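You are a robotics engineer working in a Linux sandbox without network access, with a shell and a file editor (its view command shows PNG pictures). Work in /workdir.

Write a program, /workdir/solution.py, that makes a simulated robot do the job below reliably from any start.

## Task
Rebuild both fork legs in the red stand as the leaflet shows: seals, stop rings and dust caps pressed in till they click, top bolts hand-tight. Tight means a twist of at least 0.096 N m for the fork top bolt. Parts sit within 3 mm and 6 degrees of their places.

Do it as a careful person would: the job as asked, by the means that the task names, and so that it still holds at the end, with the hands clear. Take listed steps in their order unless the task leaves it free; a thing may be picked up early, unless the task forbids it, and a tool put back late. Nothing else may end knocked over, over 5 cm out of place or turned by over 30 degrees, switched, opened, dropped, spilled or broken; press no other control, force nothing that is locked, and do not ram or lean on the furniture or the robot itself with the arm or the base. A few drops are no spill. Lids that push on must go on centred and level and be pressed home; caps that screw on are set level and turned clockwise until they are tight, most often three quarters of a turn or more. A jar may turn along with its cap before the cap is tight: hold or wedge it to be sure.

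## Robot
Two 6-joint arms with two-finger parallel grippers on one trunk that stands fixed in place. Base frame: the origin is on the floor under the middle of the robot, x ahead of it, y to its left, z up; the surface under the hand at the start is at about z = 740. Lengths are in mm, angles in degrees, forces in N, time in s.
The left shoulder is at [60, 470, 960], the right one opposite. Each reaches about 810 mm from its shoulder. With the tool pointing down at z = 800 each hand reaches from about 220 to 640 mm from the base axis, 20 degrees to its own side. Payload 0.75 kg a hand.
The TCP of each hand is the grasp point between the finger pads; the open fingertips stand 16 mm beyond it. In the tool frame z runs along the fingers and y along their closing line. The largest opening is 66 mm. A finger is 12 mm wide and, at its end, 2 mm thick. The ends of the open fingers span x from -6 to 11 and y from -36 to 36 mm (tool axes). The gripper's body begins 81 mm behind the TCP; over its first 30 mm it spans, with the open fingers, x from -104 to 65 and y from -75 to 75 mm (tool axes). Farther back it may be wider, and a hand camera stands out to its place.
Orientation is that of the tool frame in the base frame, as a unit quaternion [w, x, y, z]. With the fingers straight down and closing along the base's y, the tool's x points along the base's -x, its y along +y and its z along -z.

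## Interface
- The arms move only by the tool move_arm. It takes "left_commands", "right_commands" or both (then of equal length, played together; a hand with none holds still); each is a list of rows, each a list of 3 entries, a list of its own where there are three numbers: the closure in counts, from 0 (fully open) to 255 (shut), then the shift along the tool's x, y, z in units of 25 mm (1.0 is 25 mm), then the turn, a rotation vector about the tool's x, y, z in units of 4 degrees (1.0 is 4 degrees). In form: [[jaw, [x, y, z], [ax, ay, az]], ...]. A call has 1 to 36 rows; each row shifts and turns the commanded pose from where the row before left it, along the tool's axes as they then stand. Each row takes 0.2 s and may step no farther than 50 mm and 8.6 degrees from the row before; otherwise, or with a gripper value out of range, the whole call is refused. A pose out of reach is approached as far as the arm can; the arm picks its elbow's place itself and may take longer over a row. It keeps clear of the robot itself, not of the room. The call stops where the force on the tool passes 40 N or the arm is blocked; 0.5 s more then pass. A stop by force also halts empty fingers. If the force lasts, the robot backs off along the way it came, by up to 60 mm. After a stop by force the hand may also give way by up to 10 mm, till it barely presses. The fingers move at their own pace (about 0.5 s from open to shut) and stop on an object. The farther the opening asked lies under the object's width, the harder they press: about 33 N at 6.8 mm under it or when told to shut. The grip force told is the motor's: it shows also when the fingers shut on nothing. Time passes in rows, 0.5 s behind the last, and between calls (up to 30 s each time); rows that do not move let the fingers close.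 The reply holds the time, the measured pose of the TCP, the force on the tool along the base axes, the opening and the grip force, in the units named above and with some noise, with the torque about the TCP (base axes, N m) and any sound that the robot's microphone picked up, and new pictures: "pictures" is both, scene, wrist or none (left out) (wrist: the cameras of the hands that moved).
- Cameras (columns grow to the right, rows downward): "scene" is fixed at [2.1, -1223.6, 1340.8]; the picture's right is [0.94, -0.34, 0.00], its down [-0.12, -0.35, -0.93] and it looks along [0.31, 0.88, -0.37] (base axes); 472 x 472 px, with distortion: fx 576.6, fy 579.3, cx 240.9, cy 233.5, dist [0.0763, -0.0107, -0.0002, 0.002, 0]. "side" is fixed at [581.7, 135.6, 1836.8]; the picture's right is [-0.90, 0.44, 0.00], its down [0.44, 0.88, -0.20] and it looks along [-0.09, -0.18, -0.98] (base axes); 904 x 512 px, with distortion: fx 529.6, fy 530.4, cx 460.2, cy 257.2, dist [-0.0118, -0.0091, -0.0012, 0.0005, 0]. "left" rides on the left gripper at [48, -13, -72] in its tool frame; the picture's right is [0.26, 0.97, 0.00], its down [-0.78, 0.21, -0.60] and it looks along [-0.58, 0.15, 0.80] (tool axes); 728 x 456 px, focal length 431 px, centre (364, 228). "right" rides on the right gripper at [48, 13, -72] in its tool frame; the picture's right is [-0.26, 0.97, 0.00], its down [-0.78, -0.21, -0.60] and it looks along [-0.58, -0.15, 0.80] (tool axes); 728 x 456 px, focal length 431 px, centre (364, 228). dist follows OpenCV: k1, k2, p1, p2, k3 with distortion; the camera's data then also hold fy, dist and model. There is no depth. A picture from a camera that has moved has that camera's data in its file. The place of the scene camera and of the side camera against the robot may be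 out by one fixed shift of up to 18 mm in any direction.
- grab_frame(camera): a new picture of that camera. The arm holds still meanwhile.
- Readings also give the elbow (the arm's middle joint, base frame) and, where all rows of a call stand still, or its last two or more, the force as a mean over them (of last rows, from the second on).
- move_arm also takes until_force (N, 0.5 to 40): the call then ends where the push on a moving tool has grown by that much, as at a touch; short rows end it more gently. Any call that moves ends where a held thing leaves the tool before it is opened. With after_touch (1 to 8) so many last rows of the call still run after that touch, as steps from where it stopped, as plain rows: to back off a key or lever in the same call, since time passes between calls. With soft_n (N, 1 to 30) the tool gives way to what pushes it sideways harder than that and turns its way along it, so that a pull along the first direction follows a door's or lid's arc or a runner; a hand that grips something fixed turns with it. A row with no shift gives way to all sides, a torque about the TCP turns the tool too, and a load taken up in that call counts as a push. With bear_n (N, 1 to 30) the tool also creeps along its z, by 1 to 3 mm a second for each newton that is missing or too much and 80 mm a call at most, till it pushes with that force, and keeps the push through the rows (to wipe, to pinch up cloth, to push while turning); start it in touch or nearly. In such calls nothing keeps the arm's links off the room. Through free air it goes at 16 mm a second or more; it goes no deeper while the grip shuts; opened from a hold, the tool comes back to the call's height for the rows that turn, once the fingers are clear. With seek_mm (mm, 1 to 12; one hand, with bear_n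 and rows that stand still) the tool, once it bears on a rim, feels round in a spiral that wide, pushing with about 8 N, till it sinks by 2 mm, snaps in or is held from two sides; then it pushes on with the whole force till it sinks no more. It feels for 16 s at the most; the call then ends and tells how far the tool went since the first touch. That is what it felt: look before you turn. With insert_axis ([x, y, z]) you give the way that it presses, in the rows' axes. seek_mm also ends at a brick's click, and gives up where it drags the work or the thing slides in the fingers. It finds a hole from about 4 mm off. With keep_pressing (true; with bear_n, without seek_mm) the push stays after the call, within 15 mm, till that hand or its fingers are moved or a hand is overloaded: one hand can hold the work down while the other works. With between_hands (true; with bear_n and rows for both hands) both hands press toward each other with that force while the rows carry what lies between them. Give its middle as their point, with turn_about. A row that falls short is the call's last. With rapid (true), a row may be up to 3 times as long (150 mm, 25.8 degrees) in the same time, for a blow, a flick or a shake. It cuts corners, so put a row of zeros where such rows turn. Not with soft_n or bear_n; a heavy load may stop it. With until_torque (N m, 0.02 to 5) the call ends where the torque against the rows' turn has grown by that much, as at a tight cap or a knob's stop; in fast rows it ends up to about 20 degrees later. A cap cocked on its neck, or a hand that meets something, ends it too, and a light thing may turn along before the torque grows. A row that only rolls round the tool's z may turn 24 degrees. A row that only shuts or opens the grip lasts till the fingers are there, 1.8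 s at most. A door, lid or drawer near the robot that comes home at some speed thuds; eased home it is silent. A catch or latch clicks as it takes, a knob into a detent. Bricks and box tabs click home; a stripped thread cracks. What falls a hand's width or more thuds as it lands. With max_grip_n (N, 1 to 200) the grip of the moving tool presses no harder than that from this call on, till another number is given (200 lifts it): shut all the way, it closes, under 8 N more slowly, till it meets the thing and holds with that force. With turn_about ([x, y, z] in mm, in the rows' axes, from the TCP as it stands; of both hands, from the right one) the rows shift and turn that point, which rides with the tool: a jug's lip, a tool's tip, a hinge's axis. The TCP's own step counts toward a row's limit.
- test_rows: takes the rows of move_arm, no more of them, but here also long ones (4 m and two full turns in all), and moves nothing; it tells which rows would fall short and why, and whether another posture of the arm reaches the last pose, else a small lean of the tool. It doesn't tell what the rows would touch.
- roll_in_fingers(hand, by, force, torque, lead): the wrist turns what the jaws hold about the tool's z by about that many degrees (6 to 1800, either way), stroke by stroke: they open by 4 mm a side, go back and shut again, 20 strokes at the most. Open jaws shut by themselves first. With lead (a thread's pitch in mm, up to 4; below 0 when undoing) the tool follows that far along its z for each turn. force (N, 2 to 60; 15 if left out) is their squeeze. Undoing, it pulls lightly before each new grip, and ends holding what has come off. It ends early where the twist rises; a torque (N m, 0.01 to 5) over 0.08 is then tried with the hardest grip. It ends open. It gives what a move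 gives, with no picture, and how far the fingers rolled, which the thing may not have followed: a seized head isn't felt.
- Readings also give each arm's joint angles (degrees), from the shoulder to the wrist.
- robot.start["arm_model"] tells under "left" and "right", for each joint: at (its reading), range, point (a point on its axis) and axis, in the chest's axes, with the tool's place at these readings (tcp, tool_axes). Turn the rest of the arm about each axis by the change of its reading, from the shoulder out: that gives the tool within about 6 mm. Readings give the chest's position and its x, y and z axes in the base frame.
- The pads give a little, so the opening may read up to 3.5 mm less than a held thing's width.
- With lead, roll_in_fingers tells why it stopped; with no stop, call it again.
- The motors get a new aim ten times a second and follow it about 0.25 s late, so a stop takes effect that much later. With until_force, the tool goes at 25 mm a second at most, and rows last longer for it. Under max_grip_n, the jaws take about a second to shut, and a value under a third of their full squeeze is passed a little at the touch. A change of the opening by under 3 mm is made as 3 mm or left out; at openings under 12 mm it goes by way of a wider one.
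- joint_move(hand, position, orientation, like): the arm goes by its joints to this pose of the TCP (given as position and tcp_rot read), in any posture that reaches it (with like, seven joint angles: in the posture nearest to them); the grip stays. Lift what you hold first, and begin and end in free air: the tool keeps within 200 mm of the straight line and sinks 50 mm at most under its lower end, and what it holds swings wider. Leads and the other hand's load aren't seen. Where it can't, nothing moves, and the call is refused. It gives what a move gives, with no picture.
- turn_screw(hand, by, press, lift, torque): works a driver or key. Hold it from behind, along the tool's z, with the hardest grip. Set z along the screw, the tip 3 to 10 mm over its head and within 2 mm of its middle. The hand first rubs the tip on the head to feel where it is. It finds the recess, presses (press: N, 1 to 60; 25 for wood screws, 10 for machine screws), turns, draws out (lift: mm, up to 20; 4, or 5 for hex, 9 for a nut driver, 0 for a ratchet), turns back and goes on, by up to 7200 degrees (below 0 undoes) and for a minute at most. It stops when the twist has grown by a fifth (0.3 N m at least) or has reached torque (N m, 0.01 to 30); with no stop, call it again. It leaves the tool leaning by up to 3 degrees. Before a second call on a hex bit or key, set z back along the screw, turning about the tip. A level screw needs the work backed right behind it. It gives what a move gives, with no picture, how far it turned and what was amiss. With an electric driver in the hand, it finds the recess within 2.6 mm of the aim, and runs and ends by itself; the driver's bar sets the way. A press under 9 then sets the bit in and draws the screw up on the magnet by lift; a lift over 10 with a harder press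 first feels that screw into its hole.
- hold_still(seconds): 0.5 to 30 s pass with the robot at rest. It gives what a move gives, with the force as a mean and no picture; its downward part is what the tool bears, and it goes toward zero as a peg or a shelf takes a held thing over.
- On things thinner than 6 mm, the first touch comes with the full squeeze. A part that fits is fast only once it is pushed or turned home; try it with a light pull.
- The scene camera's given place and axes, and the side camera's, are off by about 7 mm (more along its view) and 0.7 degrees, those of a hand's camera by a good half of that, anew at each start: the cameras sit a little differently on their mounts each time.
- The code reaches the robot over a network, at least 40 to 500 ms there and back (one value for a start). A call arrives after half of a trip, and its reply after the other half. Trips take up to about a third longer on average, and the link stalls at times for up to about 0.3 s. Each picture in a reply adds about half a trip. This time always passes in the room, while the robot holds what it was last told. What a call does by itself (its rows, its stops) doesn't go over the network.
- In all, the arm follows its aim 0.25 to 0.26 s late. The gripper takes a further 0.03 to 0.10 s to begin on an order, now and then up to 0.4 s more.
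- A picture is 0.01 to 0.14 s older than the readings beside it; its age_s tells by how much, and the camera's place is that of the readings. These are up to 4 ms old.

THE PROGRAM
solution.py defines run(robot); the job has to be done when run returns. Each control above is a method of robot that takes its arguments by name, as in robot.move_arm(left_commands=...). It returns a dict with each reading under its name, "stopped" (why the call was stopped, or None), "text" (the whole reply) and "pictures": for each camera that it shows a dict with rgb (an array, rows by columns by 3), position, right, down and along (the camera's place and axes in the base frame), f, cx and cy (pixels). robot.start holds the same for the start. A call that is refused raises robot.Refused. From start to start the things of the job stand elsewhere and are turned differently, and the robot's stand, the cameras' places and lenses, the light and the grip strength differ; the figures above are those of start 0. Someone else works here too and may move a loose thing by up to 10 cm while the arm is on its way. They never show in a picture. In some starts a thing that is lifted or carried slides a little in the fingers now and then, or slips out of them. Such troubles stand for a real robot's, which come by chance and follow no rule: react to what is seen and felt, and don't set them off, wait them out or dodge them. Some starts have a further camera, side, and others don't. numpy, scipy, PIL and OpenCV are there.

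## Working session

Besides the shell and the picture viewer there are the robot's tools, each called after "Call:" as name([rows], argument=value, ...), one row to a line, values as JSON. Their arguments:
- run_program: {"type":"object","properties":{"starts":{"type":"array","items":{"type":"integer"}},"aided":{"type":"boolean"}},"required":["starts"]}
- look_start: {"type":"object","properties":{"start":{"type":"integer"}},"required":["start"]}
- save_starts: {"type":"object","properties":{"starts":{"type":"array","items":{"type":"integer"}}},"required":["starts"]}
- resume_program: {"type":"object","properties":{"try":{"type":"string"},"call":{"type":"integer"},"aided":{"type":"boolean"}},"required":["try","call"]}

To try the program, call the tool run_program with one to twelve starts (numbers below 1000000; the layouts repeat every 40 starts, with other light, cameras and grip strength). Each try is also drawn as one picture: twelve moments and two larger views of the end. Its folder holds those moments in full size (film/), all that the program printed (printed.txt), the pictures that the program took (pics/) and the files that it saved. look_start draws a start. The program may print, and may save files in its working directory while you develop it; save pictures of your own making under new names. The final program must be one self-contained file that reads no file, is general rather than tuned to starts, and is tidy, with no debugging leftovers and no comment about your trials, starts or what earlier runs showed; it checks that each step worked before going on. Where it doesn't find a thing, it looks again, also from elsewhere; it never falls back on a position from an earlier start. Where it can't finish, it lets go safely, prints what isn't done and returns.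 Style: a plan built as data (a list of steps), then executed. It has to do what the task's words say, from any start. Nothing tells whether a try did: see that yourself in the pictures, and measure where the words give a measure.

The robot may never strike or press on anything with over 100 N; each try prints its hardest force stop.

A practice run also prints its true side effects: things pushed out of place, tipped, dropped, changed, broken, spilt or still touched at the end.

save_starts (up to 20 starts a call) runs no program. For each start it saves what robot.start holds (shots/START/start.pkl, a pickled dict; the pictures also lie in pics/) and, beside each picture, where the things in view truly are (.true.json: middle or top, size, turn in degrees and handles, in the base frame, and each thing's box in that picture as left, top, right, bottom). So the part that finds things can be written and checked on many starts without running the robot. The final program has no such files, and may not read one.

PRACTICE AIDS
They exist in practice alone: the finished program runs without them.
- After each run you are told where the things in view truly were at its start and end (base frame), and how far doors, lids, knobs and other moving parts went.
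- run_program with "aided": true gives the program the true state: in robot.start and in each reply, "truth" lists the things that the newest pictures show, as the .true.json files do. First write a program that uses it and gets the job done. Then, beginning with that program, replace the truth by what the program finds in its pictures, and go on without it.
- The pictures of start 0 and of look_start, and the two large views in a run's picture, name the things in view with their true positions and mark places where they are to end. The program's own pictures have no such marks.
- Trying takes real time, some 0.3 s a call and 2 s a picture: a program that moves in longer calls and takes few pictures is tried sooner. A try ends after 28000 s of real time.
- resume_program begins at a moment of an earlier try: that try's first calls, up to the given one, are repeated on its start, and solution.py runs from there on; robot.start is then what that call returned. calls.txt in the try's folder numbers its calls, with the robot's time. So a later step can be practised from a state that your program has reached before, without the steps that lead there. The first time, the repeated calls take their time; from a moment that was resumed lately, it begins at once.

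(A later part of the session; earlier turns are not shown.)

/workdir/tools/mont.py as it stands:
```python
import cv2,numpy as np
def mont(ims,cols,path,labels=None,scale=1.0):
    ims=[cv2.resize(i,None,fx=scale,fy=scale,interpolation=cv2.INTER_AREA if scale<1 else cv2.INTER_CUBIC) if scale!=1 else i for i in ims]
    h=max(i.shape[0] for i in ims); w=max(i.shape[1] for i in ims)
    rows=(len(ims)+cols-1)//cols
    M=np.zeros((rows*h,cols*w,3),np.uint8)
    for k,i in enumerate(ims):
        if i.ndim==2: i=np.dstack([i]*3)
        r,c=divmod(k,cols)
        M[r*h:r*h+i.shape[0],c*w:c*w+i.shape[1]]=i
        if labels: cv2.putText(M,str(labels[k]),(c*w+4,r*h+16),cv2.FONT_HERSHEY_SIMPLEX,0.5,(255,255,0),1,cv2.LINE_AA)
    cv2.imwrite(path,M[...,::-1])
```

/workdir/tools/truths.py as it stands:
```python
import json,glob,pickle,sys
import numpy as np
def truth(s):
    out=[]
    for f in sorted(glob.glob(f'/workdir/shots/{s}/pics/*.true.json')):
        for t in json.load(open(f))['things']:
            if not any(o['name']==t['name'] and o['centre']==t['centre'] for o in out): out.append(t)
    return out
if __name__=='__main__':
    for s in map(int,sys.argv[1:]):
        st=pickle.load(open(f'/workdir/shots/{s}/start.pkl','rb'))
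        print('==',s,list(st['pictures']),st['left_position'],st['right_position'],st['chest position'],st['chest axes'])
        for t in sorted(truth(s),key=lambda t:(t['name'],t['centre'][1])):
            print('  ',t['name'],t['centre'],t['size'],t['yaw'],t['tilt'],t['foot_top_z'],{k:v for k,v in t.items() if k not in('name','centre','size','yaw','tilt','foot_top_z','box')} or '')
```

```bash
cd /workdir; ls runs/003_start0 runs/003_start0/pics | head -70; cut -c1-400 runs/003_start0/printed.txt; head -8 runs/003_start0/calls.txt | cut -c1-300
```

```text
runs/003_start0:
calls.txt
film
film.png
log.pkl
pics
printed.txt
solution.py

runs/003_start0/pics:
000_left.json
000_left.png
000_right.json
000_right.png
000_scene.json
000_scene.png
000_side.json
000_side.png
002_left.json
002_left.png
037_left.json
037_left.png
039_left.json
039_left.png
041_left.json
041_left.png
044_left.json
044_left.png
046_left.json
046_left.png
049_left.json
049_left.png
051_left.json
051_left.png
053_left.json
053_left.png
056_left.json
056_left.png
058_left.json
058_left.png
061_left.json
061_left.png
063_left.json
063_left.png
065_left.json
065_left.png
068_left.json
068_left.png
070_left.json
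070_left.png
073_left.json
073_left.png
/workdir/runs/003_start0 ['.link', 'solution.py', 'printed.txt', 'pics'] True 2 ['Refused', 'start']
left aim [300. 150. 950.] err [-0.8 -1.1 -7.4] [1.15 1.03 0.11] None 1.9 [9.1, -13.5, 1.4] 66.0 1.42s
  pic 0.96s
time_s: 1.9
left_position: [299.2, 148.9, 942.6]
left_tcp_rot: [-0.009, -0.001, 1.0, 0.01]
left_contact_force: [9.1, -13.5, 1.4]
left_torque: [0.29, 0.21, 0.01]
left_finger_gap: 66.0
left_grasp_force: 0.0
left_joint angles: [53.2, 12.3, 0.0, 96.8, 0.2, 72.3, 53.2]
left_elbow: [133.1, 372.0, 1240.0]
right_position: [310.9, -170.3, 1101.8]
right_tcp_rot: [-0.004, 0.0, 1.0, -0.004]
right_contact_force: [-0.3, -1.0, 0.7]
right_torque: [0.05, 0.07, 0.07]
right_finger_gap: 66.0
right_grasp_force: 0.1
right_joint angles: [50.1, 7.4, 0.0, 72.7, 0.0, 100.6, 50.0]
right_elbow: [122.9, -394.8, 1249.9]
left joints allow a turn about the tool's z of: [220.0, -120.0]
chest position: [0.0, -0.1, 960.0]
chest axes: [[1.0, 0.0, 0.0], [0.0, 1.0, 0.0], [0.0, 0.0, 1.0]]
dict_keys(['stopped', 'text', 'time_s', 'left_position', 'left_tcp_rot', 'left_contact_force', 'left_torque', 'left_finger_gap', 'left_grasp_force', 'left_joint angles', 'left_elbow', 'right_position', 'right_tcp_rot', 'right_contact_force', 'right_torque', 'right_finger_gap', 'right_grasp_force', 'right_joint angles', 'right_elbow', "left joints allow a turn about the tool's z of", 'chest positio
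dict_keys(['stopped', 'text', 'taken', 'truth', 'pictures']) taken
zero [299.9, 149.6, 943.1] [-0.008, 0.0, 1.0, 0.008]
zero [299.9, 149.7, 943.1] [-0.008, 0.0, 1.0, 0.008]
zero [299.8, 149.8, 943.2] [-0.008, -0.001, 1.0, 0.007]
y+1 [299.9, 150.0, 943.2] [-0.008, 0.0, 1.0, 0.007]
y+1 [299.4, 151.2, 943.0] [-0.008, 0.0, 1.0, 0.008]
y+1 [299.0, 152.2, 943.6] [-0.008, 0.0, 1.0, 0.007]
y+1 [298.5, 153.7, 943.4] [-0.008, 0.0, 1.0, 0.008]
y+1 [298.8, 154.5, 943.3] [-0.008, 0.0, 1.0, 0.008]
y+1 [298.9, 154.9, 943.4] [-0.008, 0.0, 1.0, 0.008]
y-1 [298.9, 155.0, 943.4] [-0.008, -0.001, 1.0, 0.008]
y-1 [298.9, 155.0, 943.6] [-0.008, -0.001, 1.0, 0.008]
y-1 [298.6, 155.0, 943.8] [-0.008, -0.001, 1.0, 0.007]
y-1 [299.6, 153.8, 945.2] [-0.006, -0.001, 1.0, 0.005]
y-1 [299.5, 153.1, 945.8] [-0.006, -0.001, 1.0, 0.004]
y-1 [299.9, 152.0, 946.7] [-0.005, -0.001, 1.0, 0.002]
up1 [299.8, 151.2, 947.5] [-0.004, -0.001, 1.0, 0.002]
up1 [299.5, 151.5, 947.7] [-0.005, -0.001, 1.0, 0.004]
up1 [299.7, 151.1, 948.9] [-0.004, -0.001, 1.0, 0.003]
up1 [299.5, 151.2, 949.2] [-0.005, -0.001, 1.0, 0.003]
up1 [299.7, 150.9, 949.4] [-0.004, 0.0, 1.0, 0.003]
up1 [299.4, 151.3, 949.7] [-0.005, 0.0, 1.0, 0.003]
dn1 [299.4, 151.1, 950.2] [-0.005, 0.0, 1.0, 0.003]
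dn1 [299.5, 150.9, 950.5] [-0.005, 0.0, 1.0, 0.003]
dn1 [299.5, 150.8, 950.6] [-0.005, -0.001, 1.0, 0.003]
dn1 [299.5, 150.6, 950.3] [-0.004, -0.001, 1.0, 0.002]
dn1 [299.8, 150.5, 950.0] [-0.003, 0.0, 1.0, 0.001]
dn1 [299.9, 150.3, 949.8] [-0.003, 0.0, 1.0, 0.0]
left aim [327. 135. 810.] err [-2.4 -1.3  5.3] [-0.23  0.    0.11] None 35.4 [-6.8, 8.3, 3.3] 66.0 1.04s
  pic 0.87s
left aim [327. 270. 810.] err [ -0.2  -1.2 -11.5] [0.34 0.8  0.  ] None 38.0 [9.9, -7.3, -6.2] 66.0 1.02s
  pic 0.78s
left aim [281. 209. 820.] err [ 0.5  7.1 -0.7] [ 0.57 -0.11 -0.11] None 40.1 [0.3, 0.5, -10.5] 66.0 1.61s
  pic 0.84s
left aim [394. 200. 820.] err [-2.4 -5.  13.7] [-1.03 -1.15  0.11] None 42.5 [-11.2, 7.5, 1.7] 66.0 1.27s
  pic 0.83s
left aim [442. 270. 820.] err [ 1.8 -2.7 -0.3] [-0.46  0.23 -0.11] None 44.9 [-13.1, 6.2, 1.6] 66.0 2.09s
  pic 1.10s
left aim [499. 313. 810.] err [ 0.3 -0.4 -0.8] [-0.11 -0.11  0.23] None 47.1 [-14.1, 4.9, 1.5] 66.0 1.11s
  pic 1.23s
left aim [504. 200. 830.] err [ 1.6  1.8 -0.1] [0.11 0.23 0.  ] None 49.5 [-16.1, 9.3, -0.2] 66.0 1.18s
  pic 1.02s
left aim [564. 200. 840.] err [-0.9 -3.4 -0.4] [ 0.11  0.11 -0.23] None 51.5 [-21.0, 11.7, -0.7] 66.0 1.22s
  pic 1.01s
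left aim [400. 200. 900.] err [  3.4   4.5 -13.5] [1.03 1.26 0.11] None 54.4 [13.3, -9.6, -1.7] 66.0 1.45s
  pic 1.27s
left aim [320. 150. 900.] err [-1.7  0.7  0.4] [ 0.46 -0.46  0.11] None 56.8 [10.3, -12.3, -2.4] 66.0 1.43s
  pic 0.84s
left aim [310.   0. 900.] err [-1.2  2.9 12.5] [-1.03 -1.37  0.  ] None 59.6 [-8.0, 18.0, -3.1] 66.0 1.10s
  pic 1.12s
left aim [ 310.    0. 1020.] err [-1.  -2.2 -0.2] [ 0.   -0.23 -0.23] None 62.0 [-12.5, 22.8, -9.5] 66.0 1.38s
  pic 1.05s
left aim [ 480.   50. 1020.] err [-123.1  -39.     0.8] [ 0.   -0.11 -0.23] None 64.1 [-7.1, 9.9, -2.4] 66.0 1.16s
  pic 1.10s
left aim [480.  50. 990.] err [-113.   -35.5   19.8] [0.69 0.34 0.  ] None 65.9 [2.3, -2.8, 0.9] 0.0 0.84s
  pic 0.91s
left aim [480.  50. 990.] err [-102.5  -29.9   21.1] [ 0.    0.23 -0.11] None 67.7 [-6.5, 7.1, 0.0] 33.0 1.12s
  pic 1.02s
left aim [ 400.  200. 1050.] err [ 2.1  0.5 -9.8] [0.57 1.15 0.  ] None 70.8 [14.5, -12.5, 5.5] 66.0 1.71s
  pic 1.20s
{'stopped': None, 'text': 'left hand would fall short: row 1, 2 (row 1: the arm is stretched; short by 79.0 mm and 0.0 degrees; no clear posture reaches the last pose from here)', 'left hand would fall short': 'row 1, 2 (row 1: the arm is stretched; short by 79.0 mm and 0.0 degrees; no clear posture reaches the last pose from here)', 'truth': [{'name': 'backing washer', 'centre': [327.0, 135.0, 76
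1 1.9 s move_arm
2 2.4 s grab_frame
3 3.7 s move_arm
4 4.8 s move_arm
5 6.0 s move_arm
6 7.1 s move_arm
7 8.2 s move_arm
8 9.4 s move_arm
```

```bash
cd /workdir; python3 - <<'E'
import sys,pickle,numpy as np
sys.path.insert(0,'tools')
from mont import mont
L=pickle.load(open('runs/003_start0/log.pkl','rb'))
ims=[g['pictures'][h]['rgb'] for h,r,g in L]
mont(ims[1:7],2,'view/a.png',labels=range(1,7))
mont(ims[7:9]+ims[11:15],2,'view/b.png',labels=[7,8,11,12,13,14])
E
```

```text
(no output)
```

View /workdir/view/a.png

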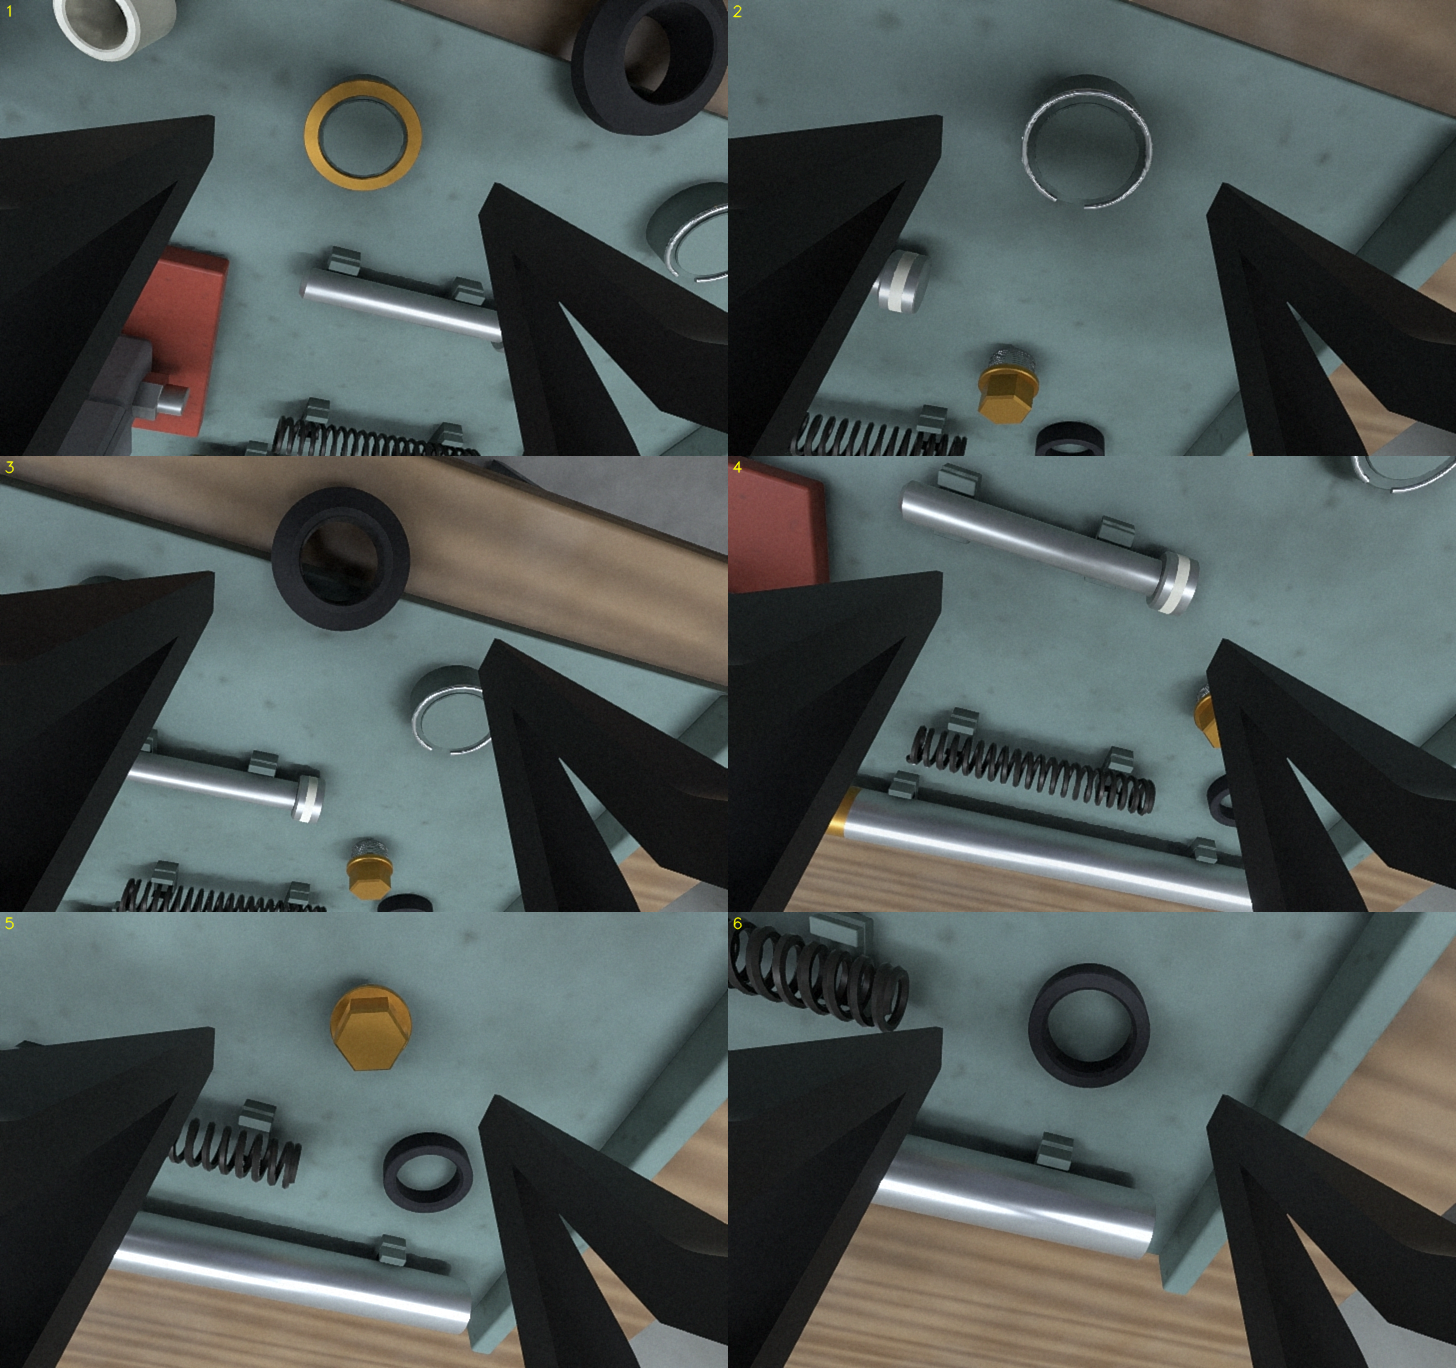

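View /workdir/view/b.png

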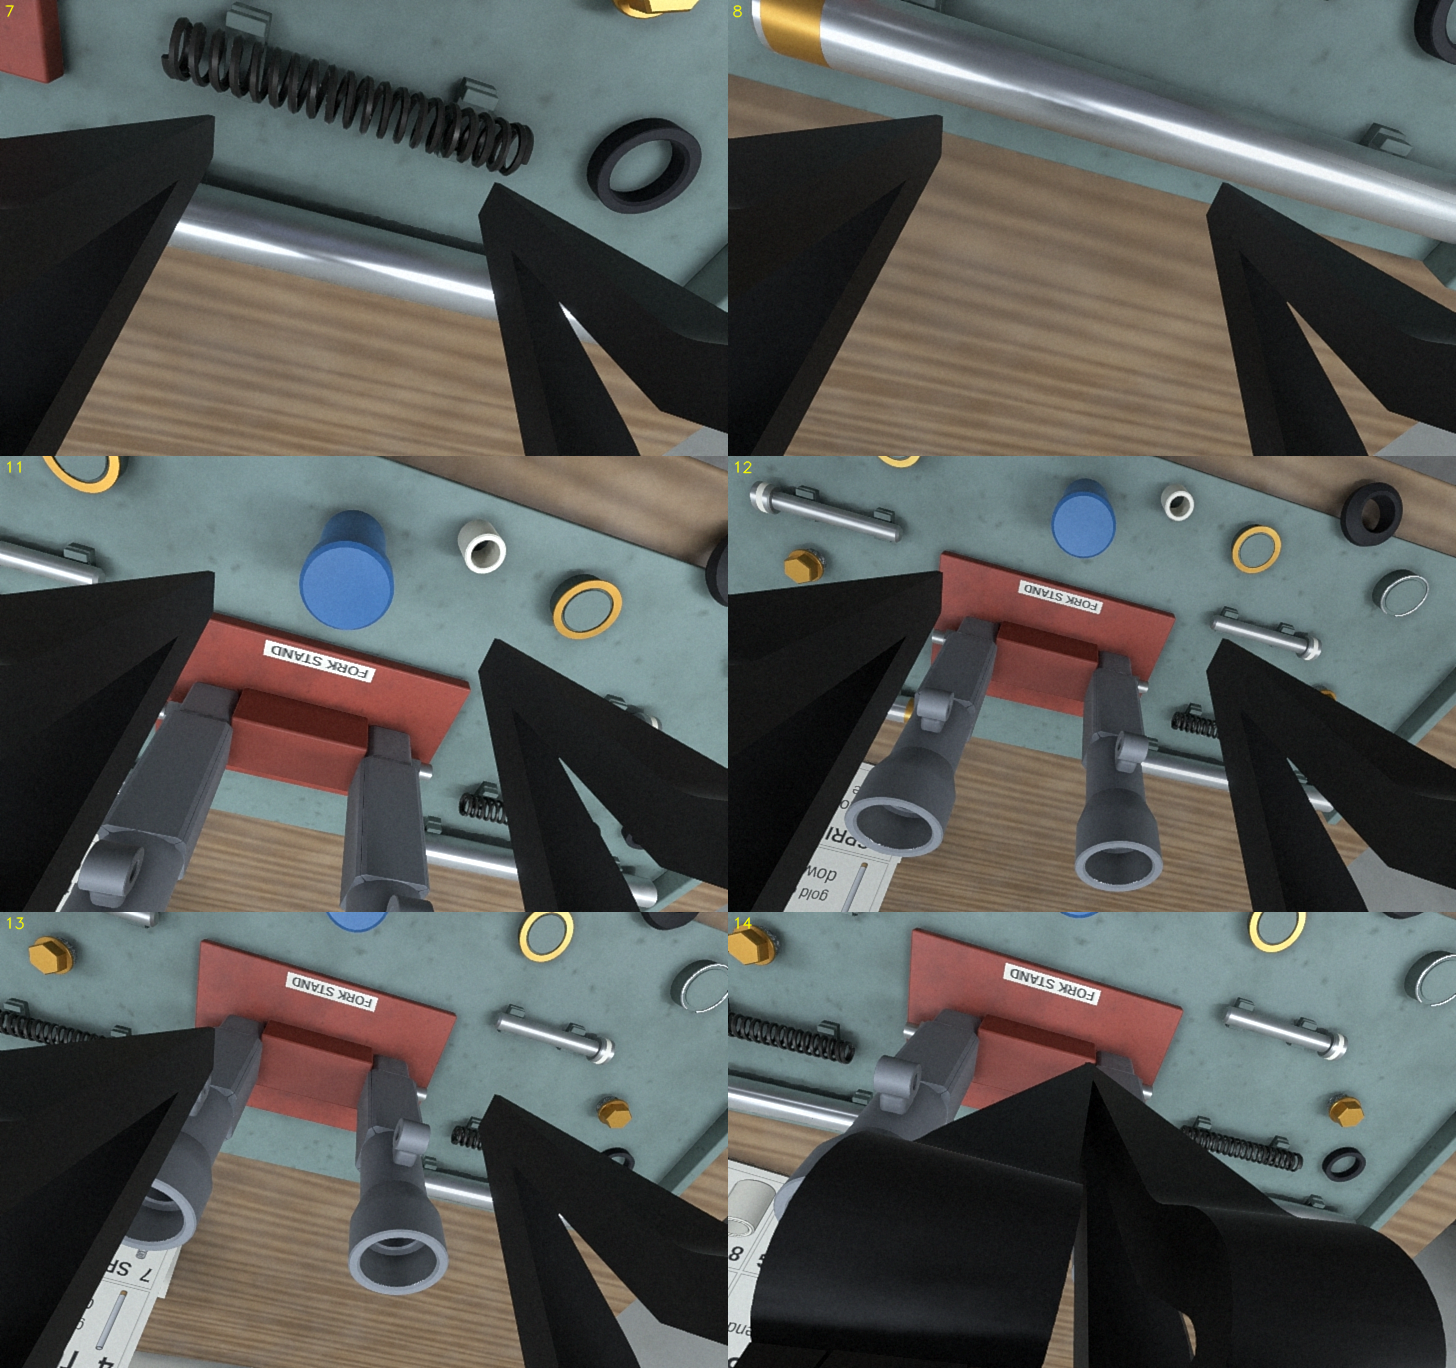

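```bash
cd /workdir
python3 - <<'E'
import pickle,numpy as np,cv2
from scipy.optimize import least_squares
st=pickle.load(open('shots/0/start.pkl','rb'))
L=pickle.load(open('runs/003_start0/log.pkl','rb'))
def proj(c,P):
    d=np.asarray(P,float)-c['position']; z=d@c['along']
    return np.stack([c['cx']+c['f']*(d@c['right'])/z,c['cy']+c['f']*(d@c['down'])/z],-1)
for k,P,uv in [(1,[327,135,764.5],(363,135)),(2,[327,270,764.5],(359,148)),(11,[327,135,764.5],(587,153)),(12,[327,135,764.5],(528,94)),(12,[327,270,764.5],(676,137)),(6,[499,313,759],(361,119))]:
    c=L[k][2]['pictures']['left']; print(k,proj(c,P),uv)
import sys; sys.path.insert(0,'tools')
from mont import mont
a=L[12][2]['pictures']['left']['rgb']
cv2.imwrite('view/a.png',cv2.resize(a[:,100:560],None,fx=3,fy=3,interpolation=cv2.INTER_CUBIC)[...,::-1])
E
```

```text
1 [365.04967209 122.52777603] (363, 135)
2 [361.69072844 139.83439741] (359, 148)
11 [597.8005037  131.93675125] (587, 153)
12 [533.8748721   74.07916558] (528, 94)
12 [687.45594582 117.22774068] (676, 137)
6 [364.46643758 109.20024059] (361, 119)
```

View /workdir/view/a.png

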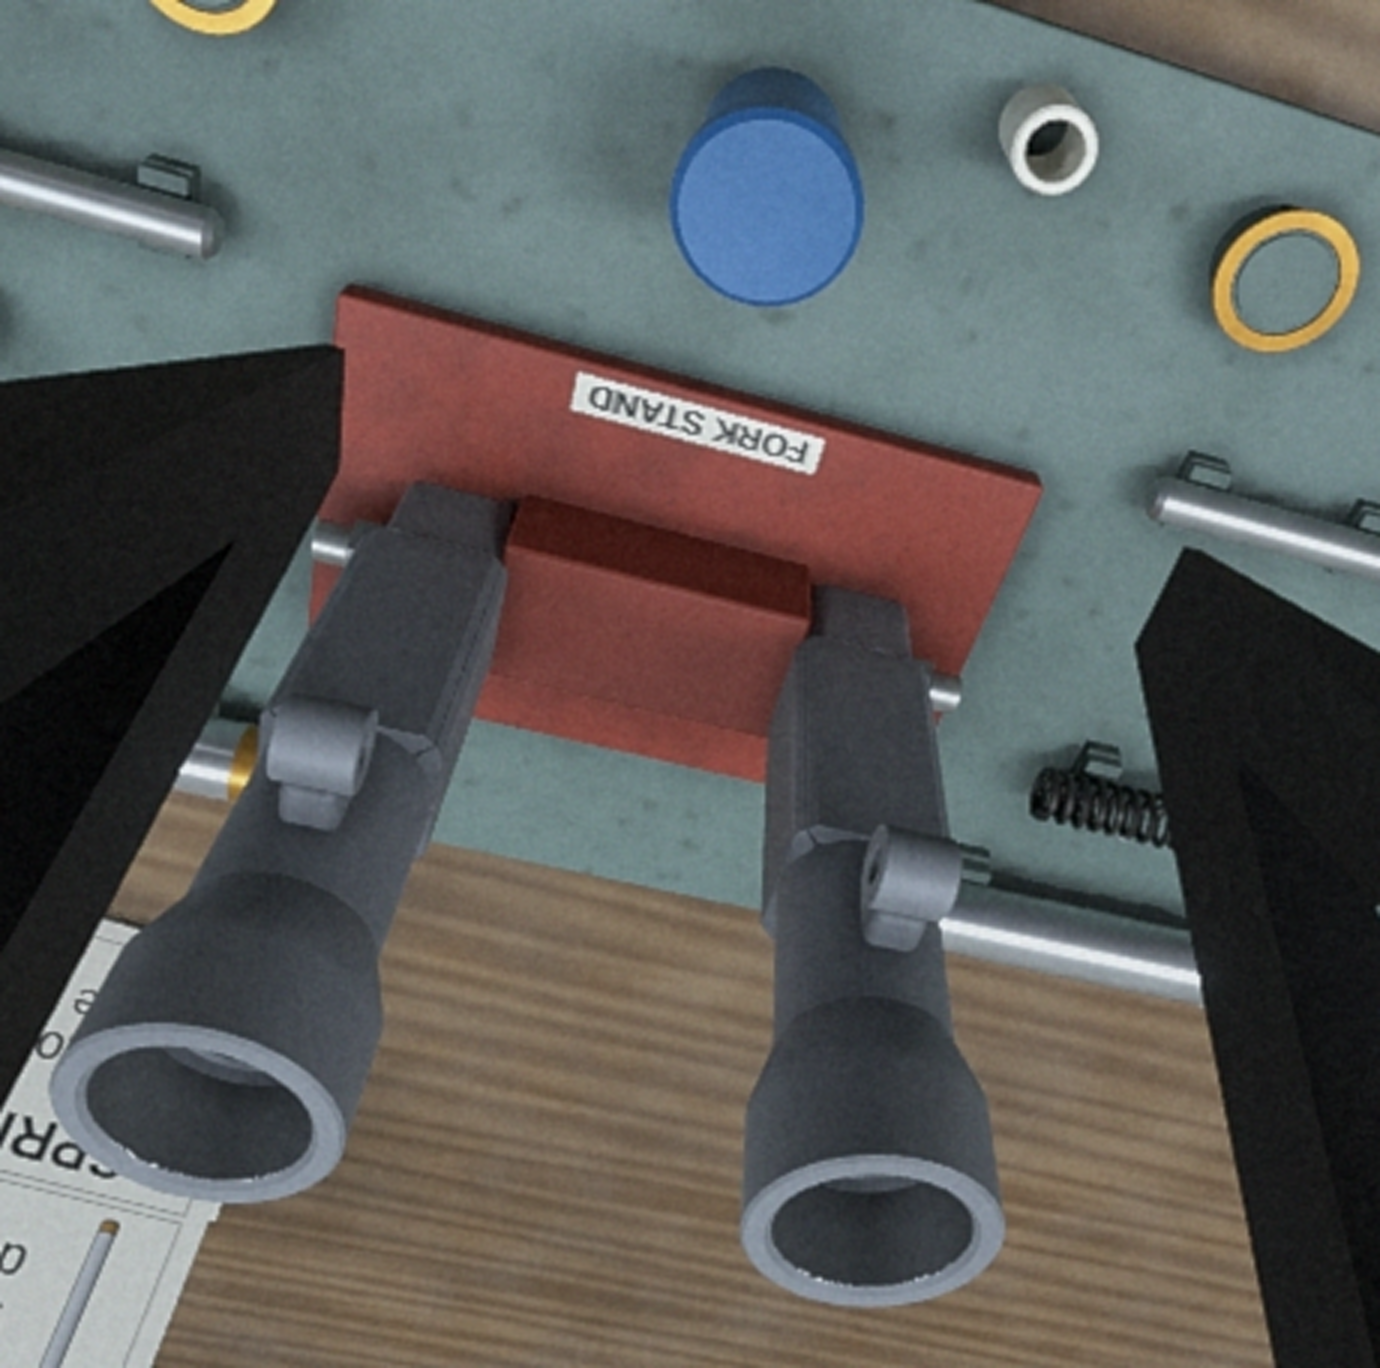

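```bash
cd /workdir; cat > tools/kin.py <<'E'
import numpy as np
from scipy.spatial.transform import Rotation as Rot
np.set_printoptions(precision=2,suppress=True,linewidth=170)
def qmat(q): return Rot.from_quat([q[1],q[2],q[3],q[0]]).as_matrix()
def Rz(a):
    c,s=np.cos(np.radians(a)),np.sin(np.radians(a)); return np.array([[c,-s,0],[s,c,0],[0,0,1.]])
def Ry(a):
    c,s=np.cos(np.radians(a)),np.sin(np.radians(a)); return np.array([[c,0,s],[0,1.,0],[-s,0,c]])
def Rx(a):
    c,s=np.cos(np.radians(a)),np.sin(np.radians(a)); return np.array([[1.,0,0],[0,c,-s],[0,s,c]])
def rv(R): return Rot.from_matrix(R).as_rotvec(degrees=True)
def rm(v): return Rot.from_rotvec(v,degrees=True).as_matrix()
SH={'left':np.array([60.,470,960]),'right':np.array([60.,-470,960])}
SG={'left':np.array([-1,1,1,-1,1,-1.]),'right':np.ones(6)}
LO=np.array([-175,-104,2,-175,-105,-175.]); HI=np.array([175,70,178,175,126,175.])
UP=np.hypot(60,300); A0=np.degrees(np.arctan2(60,300)); FO=300.; TL=199.7
def qread(r,h): return np.array(r[h+'_joint angles'])[[0,1,3,4,5,6]]*SG[h]
def fk(h,q):
    A=Rz(q[0]); B=A@Ry(q[1]); C=B@Ry(q[2])
    w=SH[h]+B@[60,0,300]+C@[0,0,FO]
    R=C@Rz(q[3])@Ry(q[4])@Rz(q[5])
    return w+R[:,2]*TL,R
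def ik(h,p,R,near=None,lim=True):
    w=np.asarray(p)-R[:,2]*TL-SH[h]
    d=np.linalg.norm(w)
    if d>UP+FO-0.01: return None
    az=np.degrees(np.arctan2(w[1],w[0])); g=np.degrees(np.arctan2(np.hypot(w[0],w[1]),w[2]))
    a=np.degrees(np.arccos((UP**2+d*d-FO**2)/(2*UP*d))); b=np.degrees(np.arccos((FO**2+d*d-UP**2)/(2*FO*d)))
    sh=g-a-A0; el=g+b-sh
    M=(Rz(az)@Ry(sh+el)).T@R
    out=[]
    for s in (1,-1):
        q=np.array([az,sh,el,np.degrees(np.arctan2(s*M[1,2],s*M[0,2])),s*np.degrees(np.arccos(np.clip(M[2,2],-1,1))),np.degrees(np.arctan2(s*M[2,1],-s*M[2,0]))])
        if not lim or (np.all(q>=LO) and np.all(q<=HI)): out.append(q)
    if not out: return None
    if near is None: return out[0]
    return min(out,key=lambda q:np.abs(q-near).sum())
def jac(h,q):
    p,R=fk(h,q); J=np.zeros((6,6))
    for i in range(6):
        d=np.zeros(6); d[i]=1e-3
        p1,R1=fk(h,q+d); J[:3,i]=(p1-p)*1e3; J[3:,i]=rv(R1@R.T)*1e3
    return J
def aim(heading,tilt,roll=0): return Rz(heading)@Ry(180-tilt)@Rz(roll)
def pose(r,h): return np.array(r[h+'_position']),qmat(r[h+'_tcp_rot'])
class Bot:
    def __init__(s,robot):
        s.robot=robot; s.r=robot.start; s.cmd={h:pose(s.r,h) for h in SH}; s.jaw={h:0 for h in SH}; s.log=[]; s.moves=[]
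    def q(s,h): return qread(s.r,h)
    def play(s,h,poses,**kw):
        p,R=s.cmd[h]; rows=[]
        for p1,R1 in poses:
            rows.append([s.jaw[h],[float(x) for x in R.T@(p1-p)/25],[float(x) for x in rv(R.T@R1)/4]]); p,R=p1,R1
        for i in range(0,len(rows),36):
            s.r=s.robot.move_arm(**{h+'_commands':rows[i:i+36]},**kw)
            if s.r['stopped']:
                print('STOP',h,s.r['stopped']); s.cmd[h]=pose(s.r,h); break
        else: s.cmd[h]=(p,R)
        s.moves.append((h,s.cmd[h],{k:v for k,v in s.r.items() if k not in('truth','pictures')}))
        return s.r
    def goq(s,h,q1,**kw):
        q0=ik(h,*s.cmd[h],near=s.q(h),lim=False)
        if q0 is None: q0=s.q(h)
        n=1
        while True:
            P=[fk(h,q0+(q1-q0)*i/n) for i in range(n+1)]
            if all(np.linalg.norm(a[0]-b[0])<45 and np.linalg.norm(rv(a[1].T@b[1]))<8.3 for a,b in zip(P,P[1:])): break
            n+=1
        return s.play(h,P[1:],**kw)
    def go(s,h,p,R,**kw):
        q=ik(h,p,R,near=s.q(h))
        if q is None: print('no ik',h,p); return None
        return s.goq(h,q,**kw)
    def line(s,h,p1,R1=None,step=30,ang=6,**kw):
        p0,R0=s.cmd[h]; p1=np.array(p1,float); R1=R0 if R1 is None else R1
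        v=rv(R0.T@R1); n=int(max(1,np.ceil(np.linalg.norm(p1-p0)/step),np.ceil(np.linalg.norm(v)/ang)))
        return s.play(h,[(p0+(p1-p0)*i/n,R0@rm(v*i/n)) for i in range(1,n+1)],**kw)
    def pic(s,cam,tag=''):
        g=s.robot.grab_frame(camera=cam)
        s.log.append(dict(cam=cam,tag=tag,r={k:v for k,v in s.r.items() if k!='pictures'},pic=g['pictures'][cam],cmd=dict(s.cmd),truth=g.get('truth')))
        return g['pictures'][cam]
E
cat > solution.py <<'E'
import sys,pickle
sys.path.insert(0,'/workdir/tools')
from kin import *
def run(robot):
    b=Bot(robot)
    for h,s in (('left',1),('right',-1)):
        o='right' if s>0 else 'left'
        b.go(o,[300,-s*350,1080],aim(0,0))
        V=[((300,100,1050),0,0,0),((280,300,1050),0,0,0),((380,250,1000),-40,0,0),((330,380,950),-60,0,0),((330,180,900),0,0,0),((430,230,880),-60,10,0),
           ((500,280,900),-90,15,0),((450,250,1000),-90,10,0),((380,120,1040),-45,20,0),((400,130,1040),-45,35,0),((380,160,960),-45,45,0),((370,200,900),-45,55,0),
           ((380,150,1080),-45,30,90),((400,100,1080),-30,45,165),((460,70,1050),-30,50,165),((460,70,1000),-30,50,165),((450,-20,1020),-30,60,170),((500,150,1100),-20,70,170),((420,250,950),-10,40,165),((330,150,900),-30,35,165),
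           ((330,150,1000),-30,35,90),((350,150,1050),-30,20,0),((330,100,1050),-30,10,-60),((330,200,1000),-30,10,-100)]
        for (x,y,z),hd,t,ro in V:
            if b.go(h,[x,s*y,z],aim(s*hd,t,s*ro)) is None: continue
            b.play(h,[b.cmd[h]])
            b.pic(h); print(h,len(b.log)-1,b.q(h),b.q(h)-ik(h,*b.cmd[h],near=b.q(h),lim=False))
        b.go(h,[300,s*350,1080],aim(0,0))
    # the hands look at each other
    b.go('right',[300,-100,1050],aim(0,0))
    b.go('left',[250,130,1100],aim(-100,60,0)); b.pic('left','grip')
    b.go('right',[300,-100,1050],aim(90,0)); b.pic('left','grip')
    b.jaw['right']=128; b.go('right',[300,-100,1050],aim(160,0)); b.pic('left','grip')
    b.go('right',[280,-20,1100],aim(160,0)); b.pic('left','grip')
    b.go('right',[280,-20,1100],aim(-10,0)); b.pic('left','grip')
    b.go('right',[280,-20,1100],aim(-60,0)); b.pic('left','grip')
    pickle.dump((b.log,b.moves),open('log.pkl','wb'))
E
python3 - <<'E'
import sys,pickle
sys.path.insert(0,'/workdir/tools')
from kin import *
L=pickle.load(open('runs/003_start0/log.pkl','rb'))
for h,r,g in L[:5]:
    p,R=pose(r,h); p1,R1=fk(h,qread(r,h)); print(p1-p,rv(R1@R.T),ik(h,p,R)-qread(r,h))
for h,s in (('left',1),('right',-1)):
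  V=[((300,100,1050),0,0,0),((280,300,1050),0,0,0),((380,250,1000),-40,0,0),((330,380,950),-60,0,0),((330,180,900),0,0,0),((430,230,880),-60,10,0),
           ((500,280,900),-90,15,0),((450,250,1000),-90,10,0),((380,120,1040),-45,20,0),((400,130,1040),-45,35,0),((380,160,960),-45,45,0),((370,200,900),-45,55,0),
           ((380,150,1080),-45,30,90),((400,100,1080),-30,45,165),((460,70,1050),-30,50,165),((460,70,1000),-30,50,165),((450,-20,1020),-30,60,170),((500,150,1100),-20,70,170),((420,250,950),-10,40,165),((330,150,900),-30,35,165),
           ((330,150,1000),-30,35,90),((350,150,1050),-30,20,0),((330,100,1050),-30,10,-60),((330,200,1000),-30,10,-100)]
  for (x,y,z),hd,t,ro in V: print(ik(h,[x,s*y,z],aim(s*hd,t,s*ro)))
  break
print(ik('left',[250,130,1100],aim(-100,60,0)))
for a in (90,160,-10,-60): print(ik('right',[280,-20,1100],aim(a,0)))
E
```

```text
[ 0.56 -0.5  -0.07] [-0.14 -0.04 -0.05] [-0.05 -0.05  0.06  0.05  0.13 -0.11]
[ 0.44 -0.19 -0.22] [-0.03 -0.    0.01] [-0.04 -0.08  0.09  0.02  0.01 -0.04]
[ 0.07 -0.31  0.1 ] [-0.07 -0.01 -0.09] [ 0.    0.01  0.02  0.08  0.02 -0.15]
[ 0.22 -0.74  0.24] [ 0.    0.06 -0.02] [ 0.03 -0.08  0.2   0.07 -0.16 -0.04]
[-0.05 -0.62  0.17] [-0.05 -0.03 -0.06] [ 0.06 -0.    0.05  0.02  0.02 -0.01]
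[-57.03  16.26  70.21   0.    93.53 -57.03]
[-37.69 -15.35 108.31   0.    87.04 -37.69]
[-34.51   6.36  93.59  -0.    80.05   5.49]
[-18.43  -9.81 122.59  -0.    67.22  41.57]
[-47.05  13.75 103.52   0.    62.73 -47.05]
[-30.77  18.15 101.79  -6.22  51.48  32.74]
[-17.45  25.43  86.54 -15.9   64.31  79.01]
[-25.42  14.72  82.61  -9.21  78.49  66.09]
[-47.99   9.09  84.56   1.12  66.38  -3.26]
[-45.     2.14  98.22   0.    44.64   0.  ]
[-43.67  -1.74 124.07  -4.28  12.7    5.12]
[ -38.46    2.3   141.74 -163.82   19.58  168.48]
[-45.    -1.37  92.97  -0.    58.4   90.  ]
[-53.98   2.37  94.53  24.71  43.42 129.06]
[-50.41  13.    88.63  28.85  33.62 126.9 ]
[-50.41  15.62  94.75  37.14  26.26 117.36]
[-59.23  25.24  81.41  58.17  29.86  99.96]
[-44.14   3.89 102.95  78.4   23.09  83.87]
[-40.25  -1.64 123.56  42.24  28.79 102.43]
[-56.97   4.26 125.31  40.4   23.67 104.44]
[-56.97  -5.53 115.16  23.45  40.83  49.2 ]
[-51.08   1.56  92.38   7.65  67.49 -22.85]
[-55.77  13.15  75.29   4.37  82.56 -85.99]
[ -46.48   -0.88  103.24    3.04   68.07 -117.38]
[-37.64 -14.09 116.75 -62.47  59.9   87.58]
[ 63.95  41.79  16.89   0.   121.33 -26.05]
[ 63.95  41.79  16.89   0.   121.33 -96.05]
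[ 63.95  41.79  16.89  -0.   121.33  73.95]
[ 63.95  41.79  16.89  -0.   121.33 123.95]
```

```bash
cd /workdir; sed -i 's/((370,200,900),-45,55,0)/((370,200,900),-45,35,0)/' solution.py
```

```text
(no output)
```

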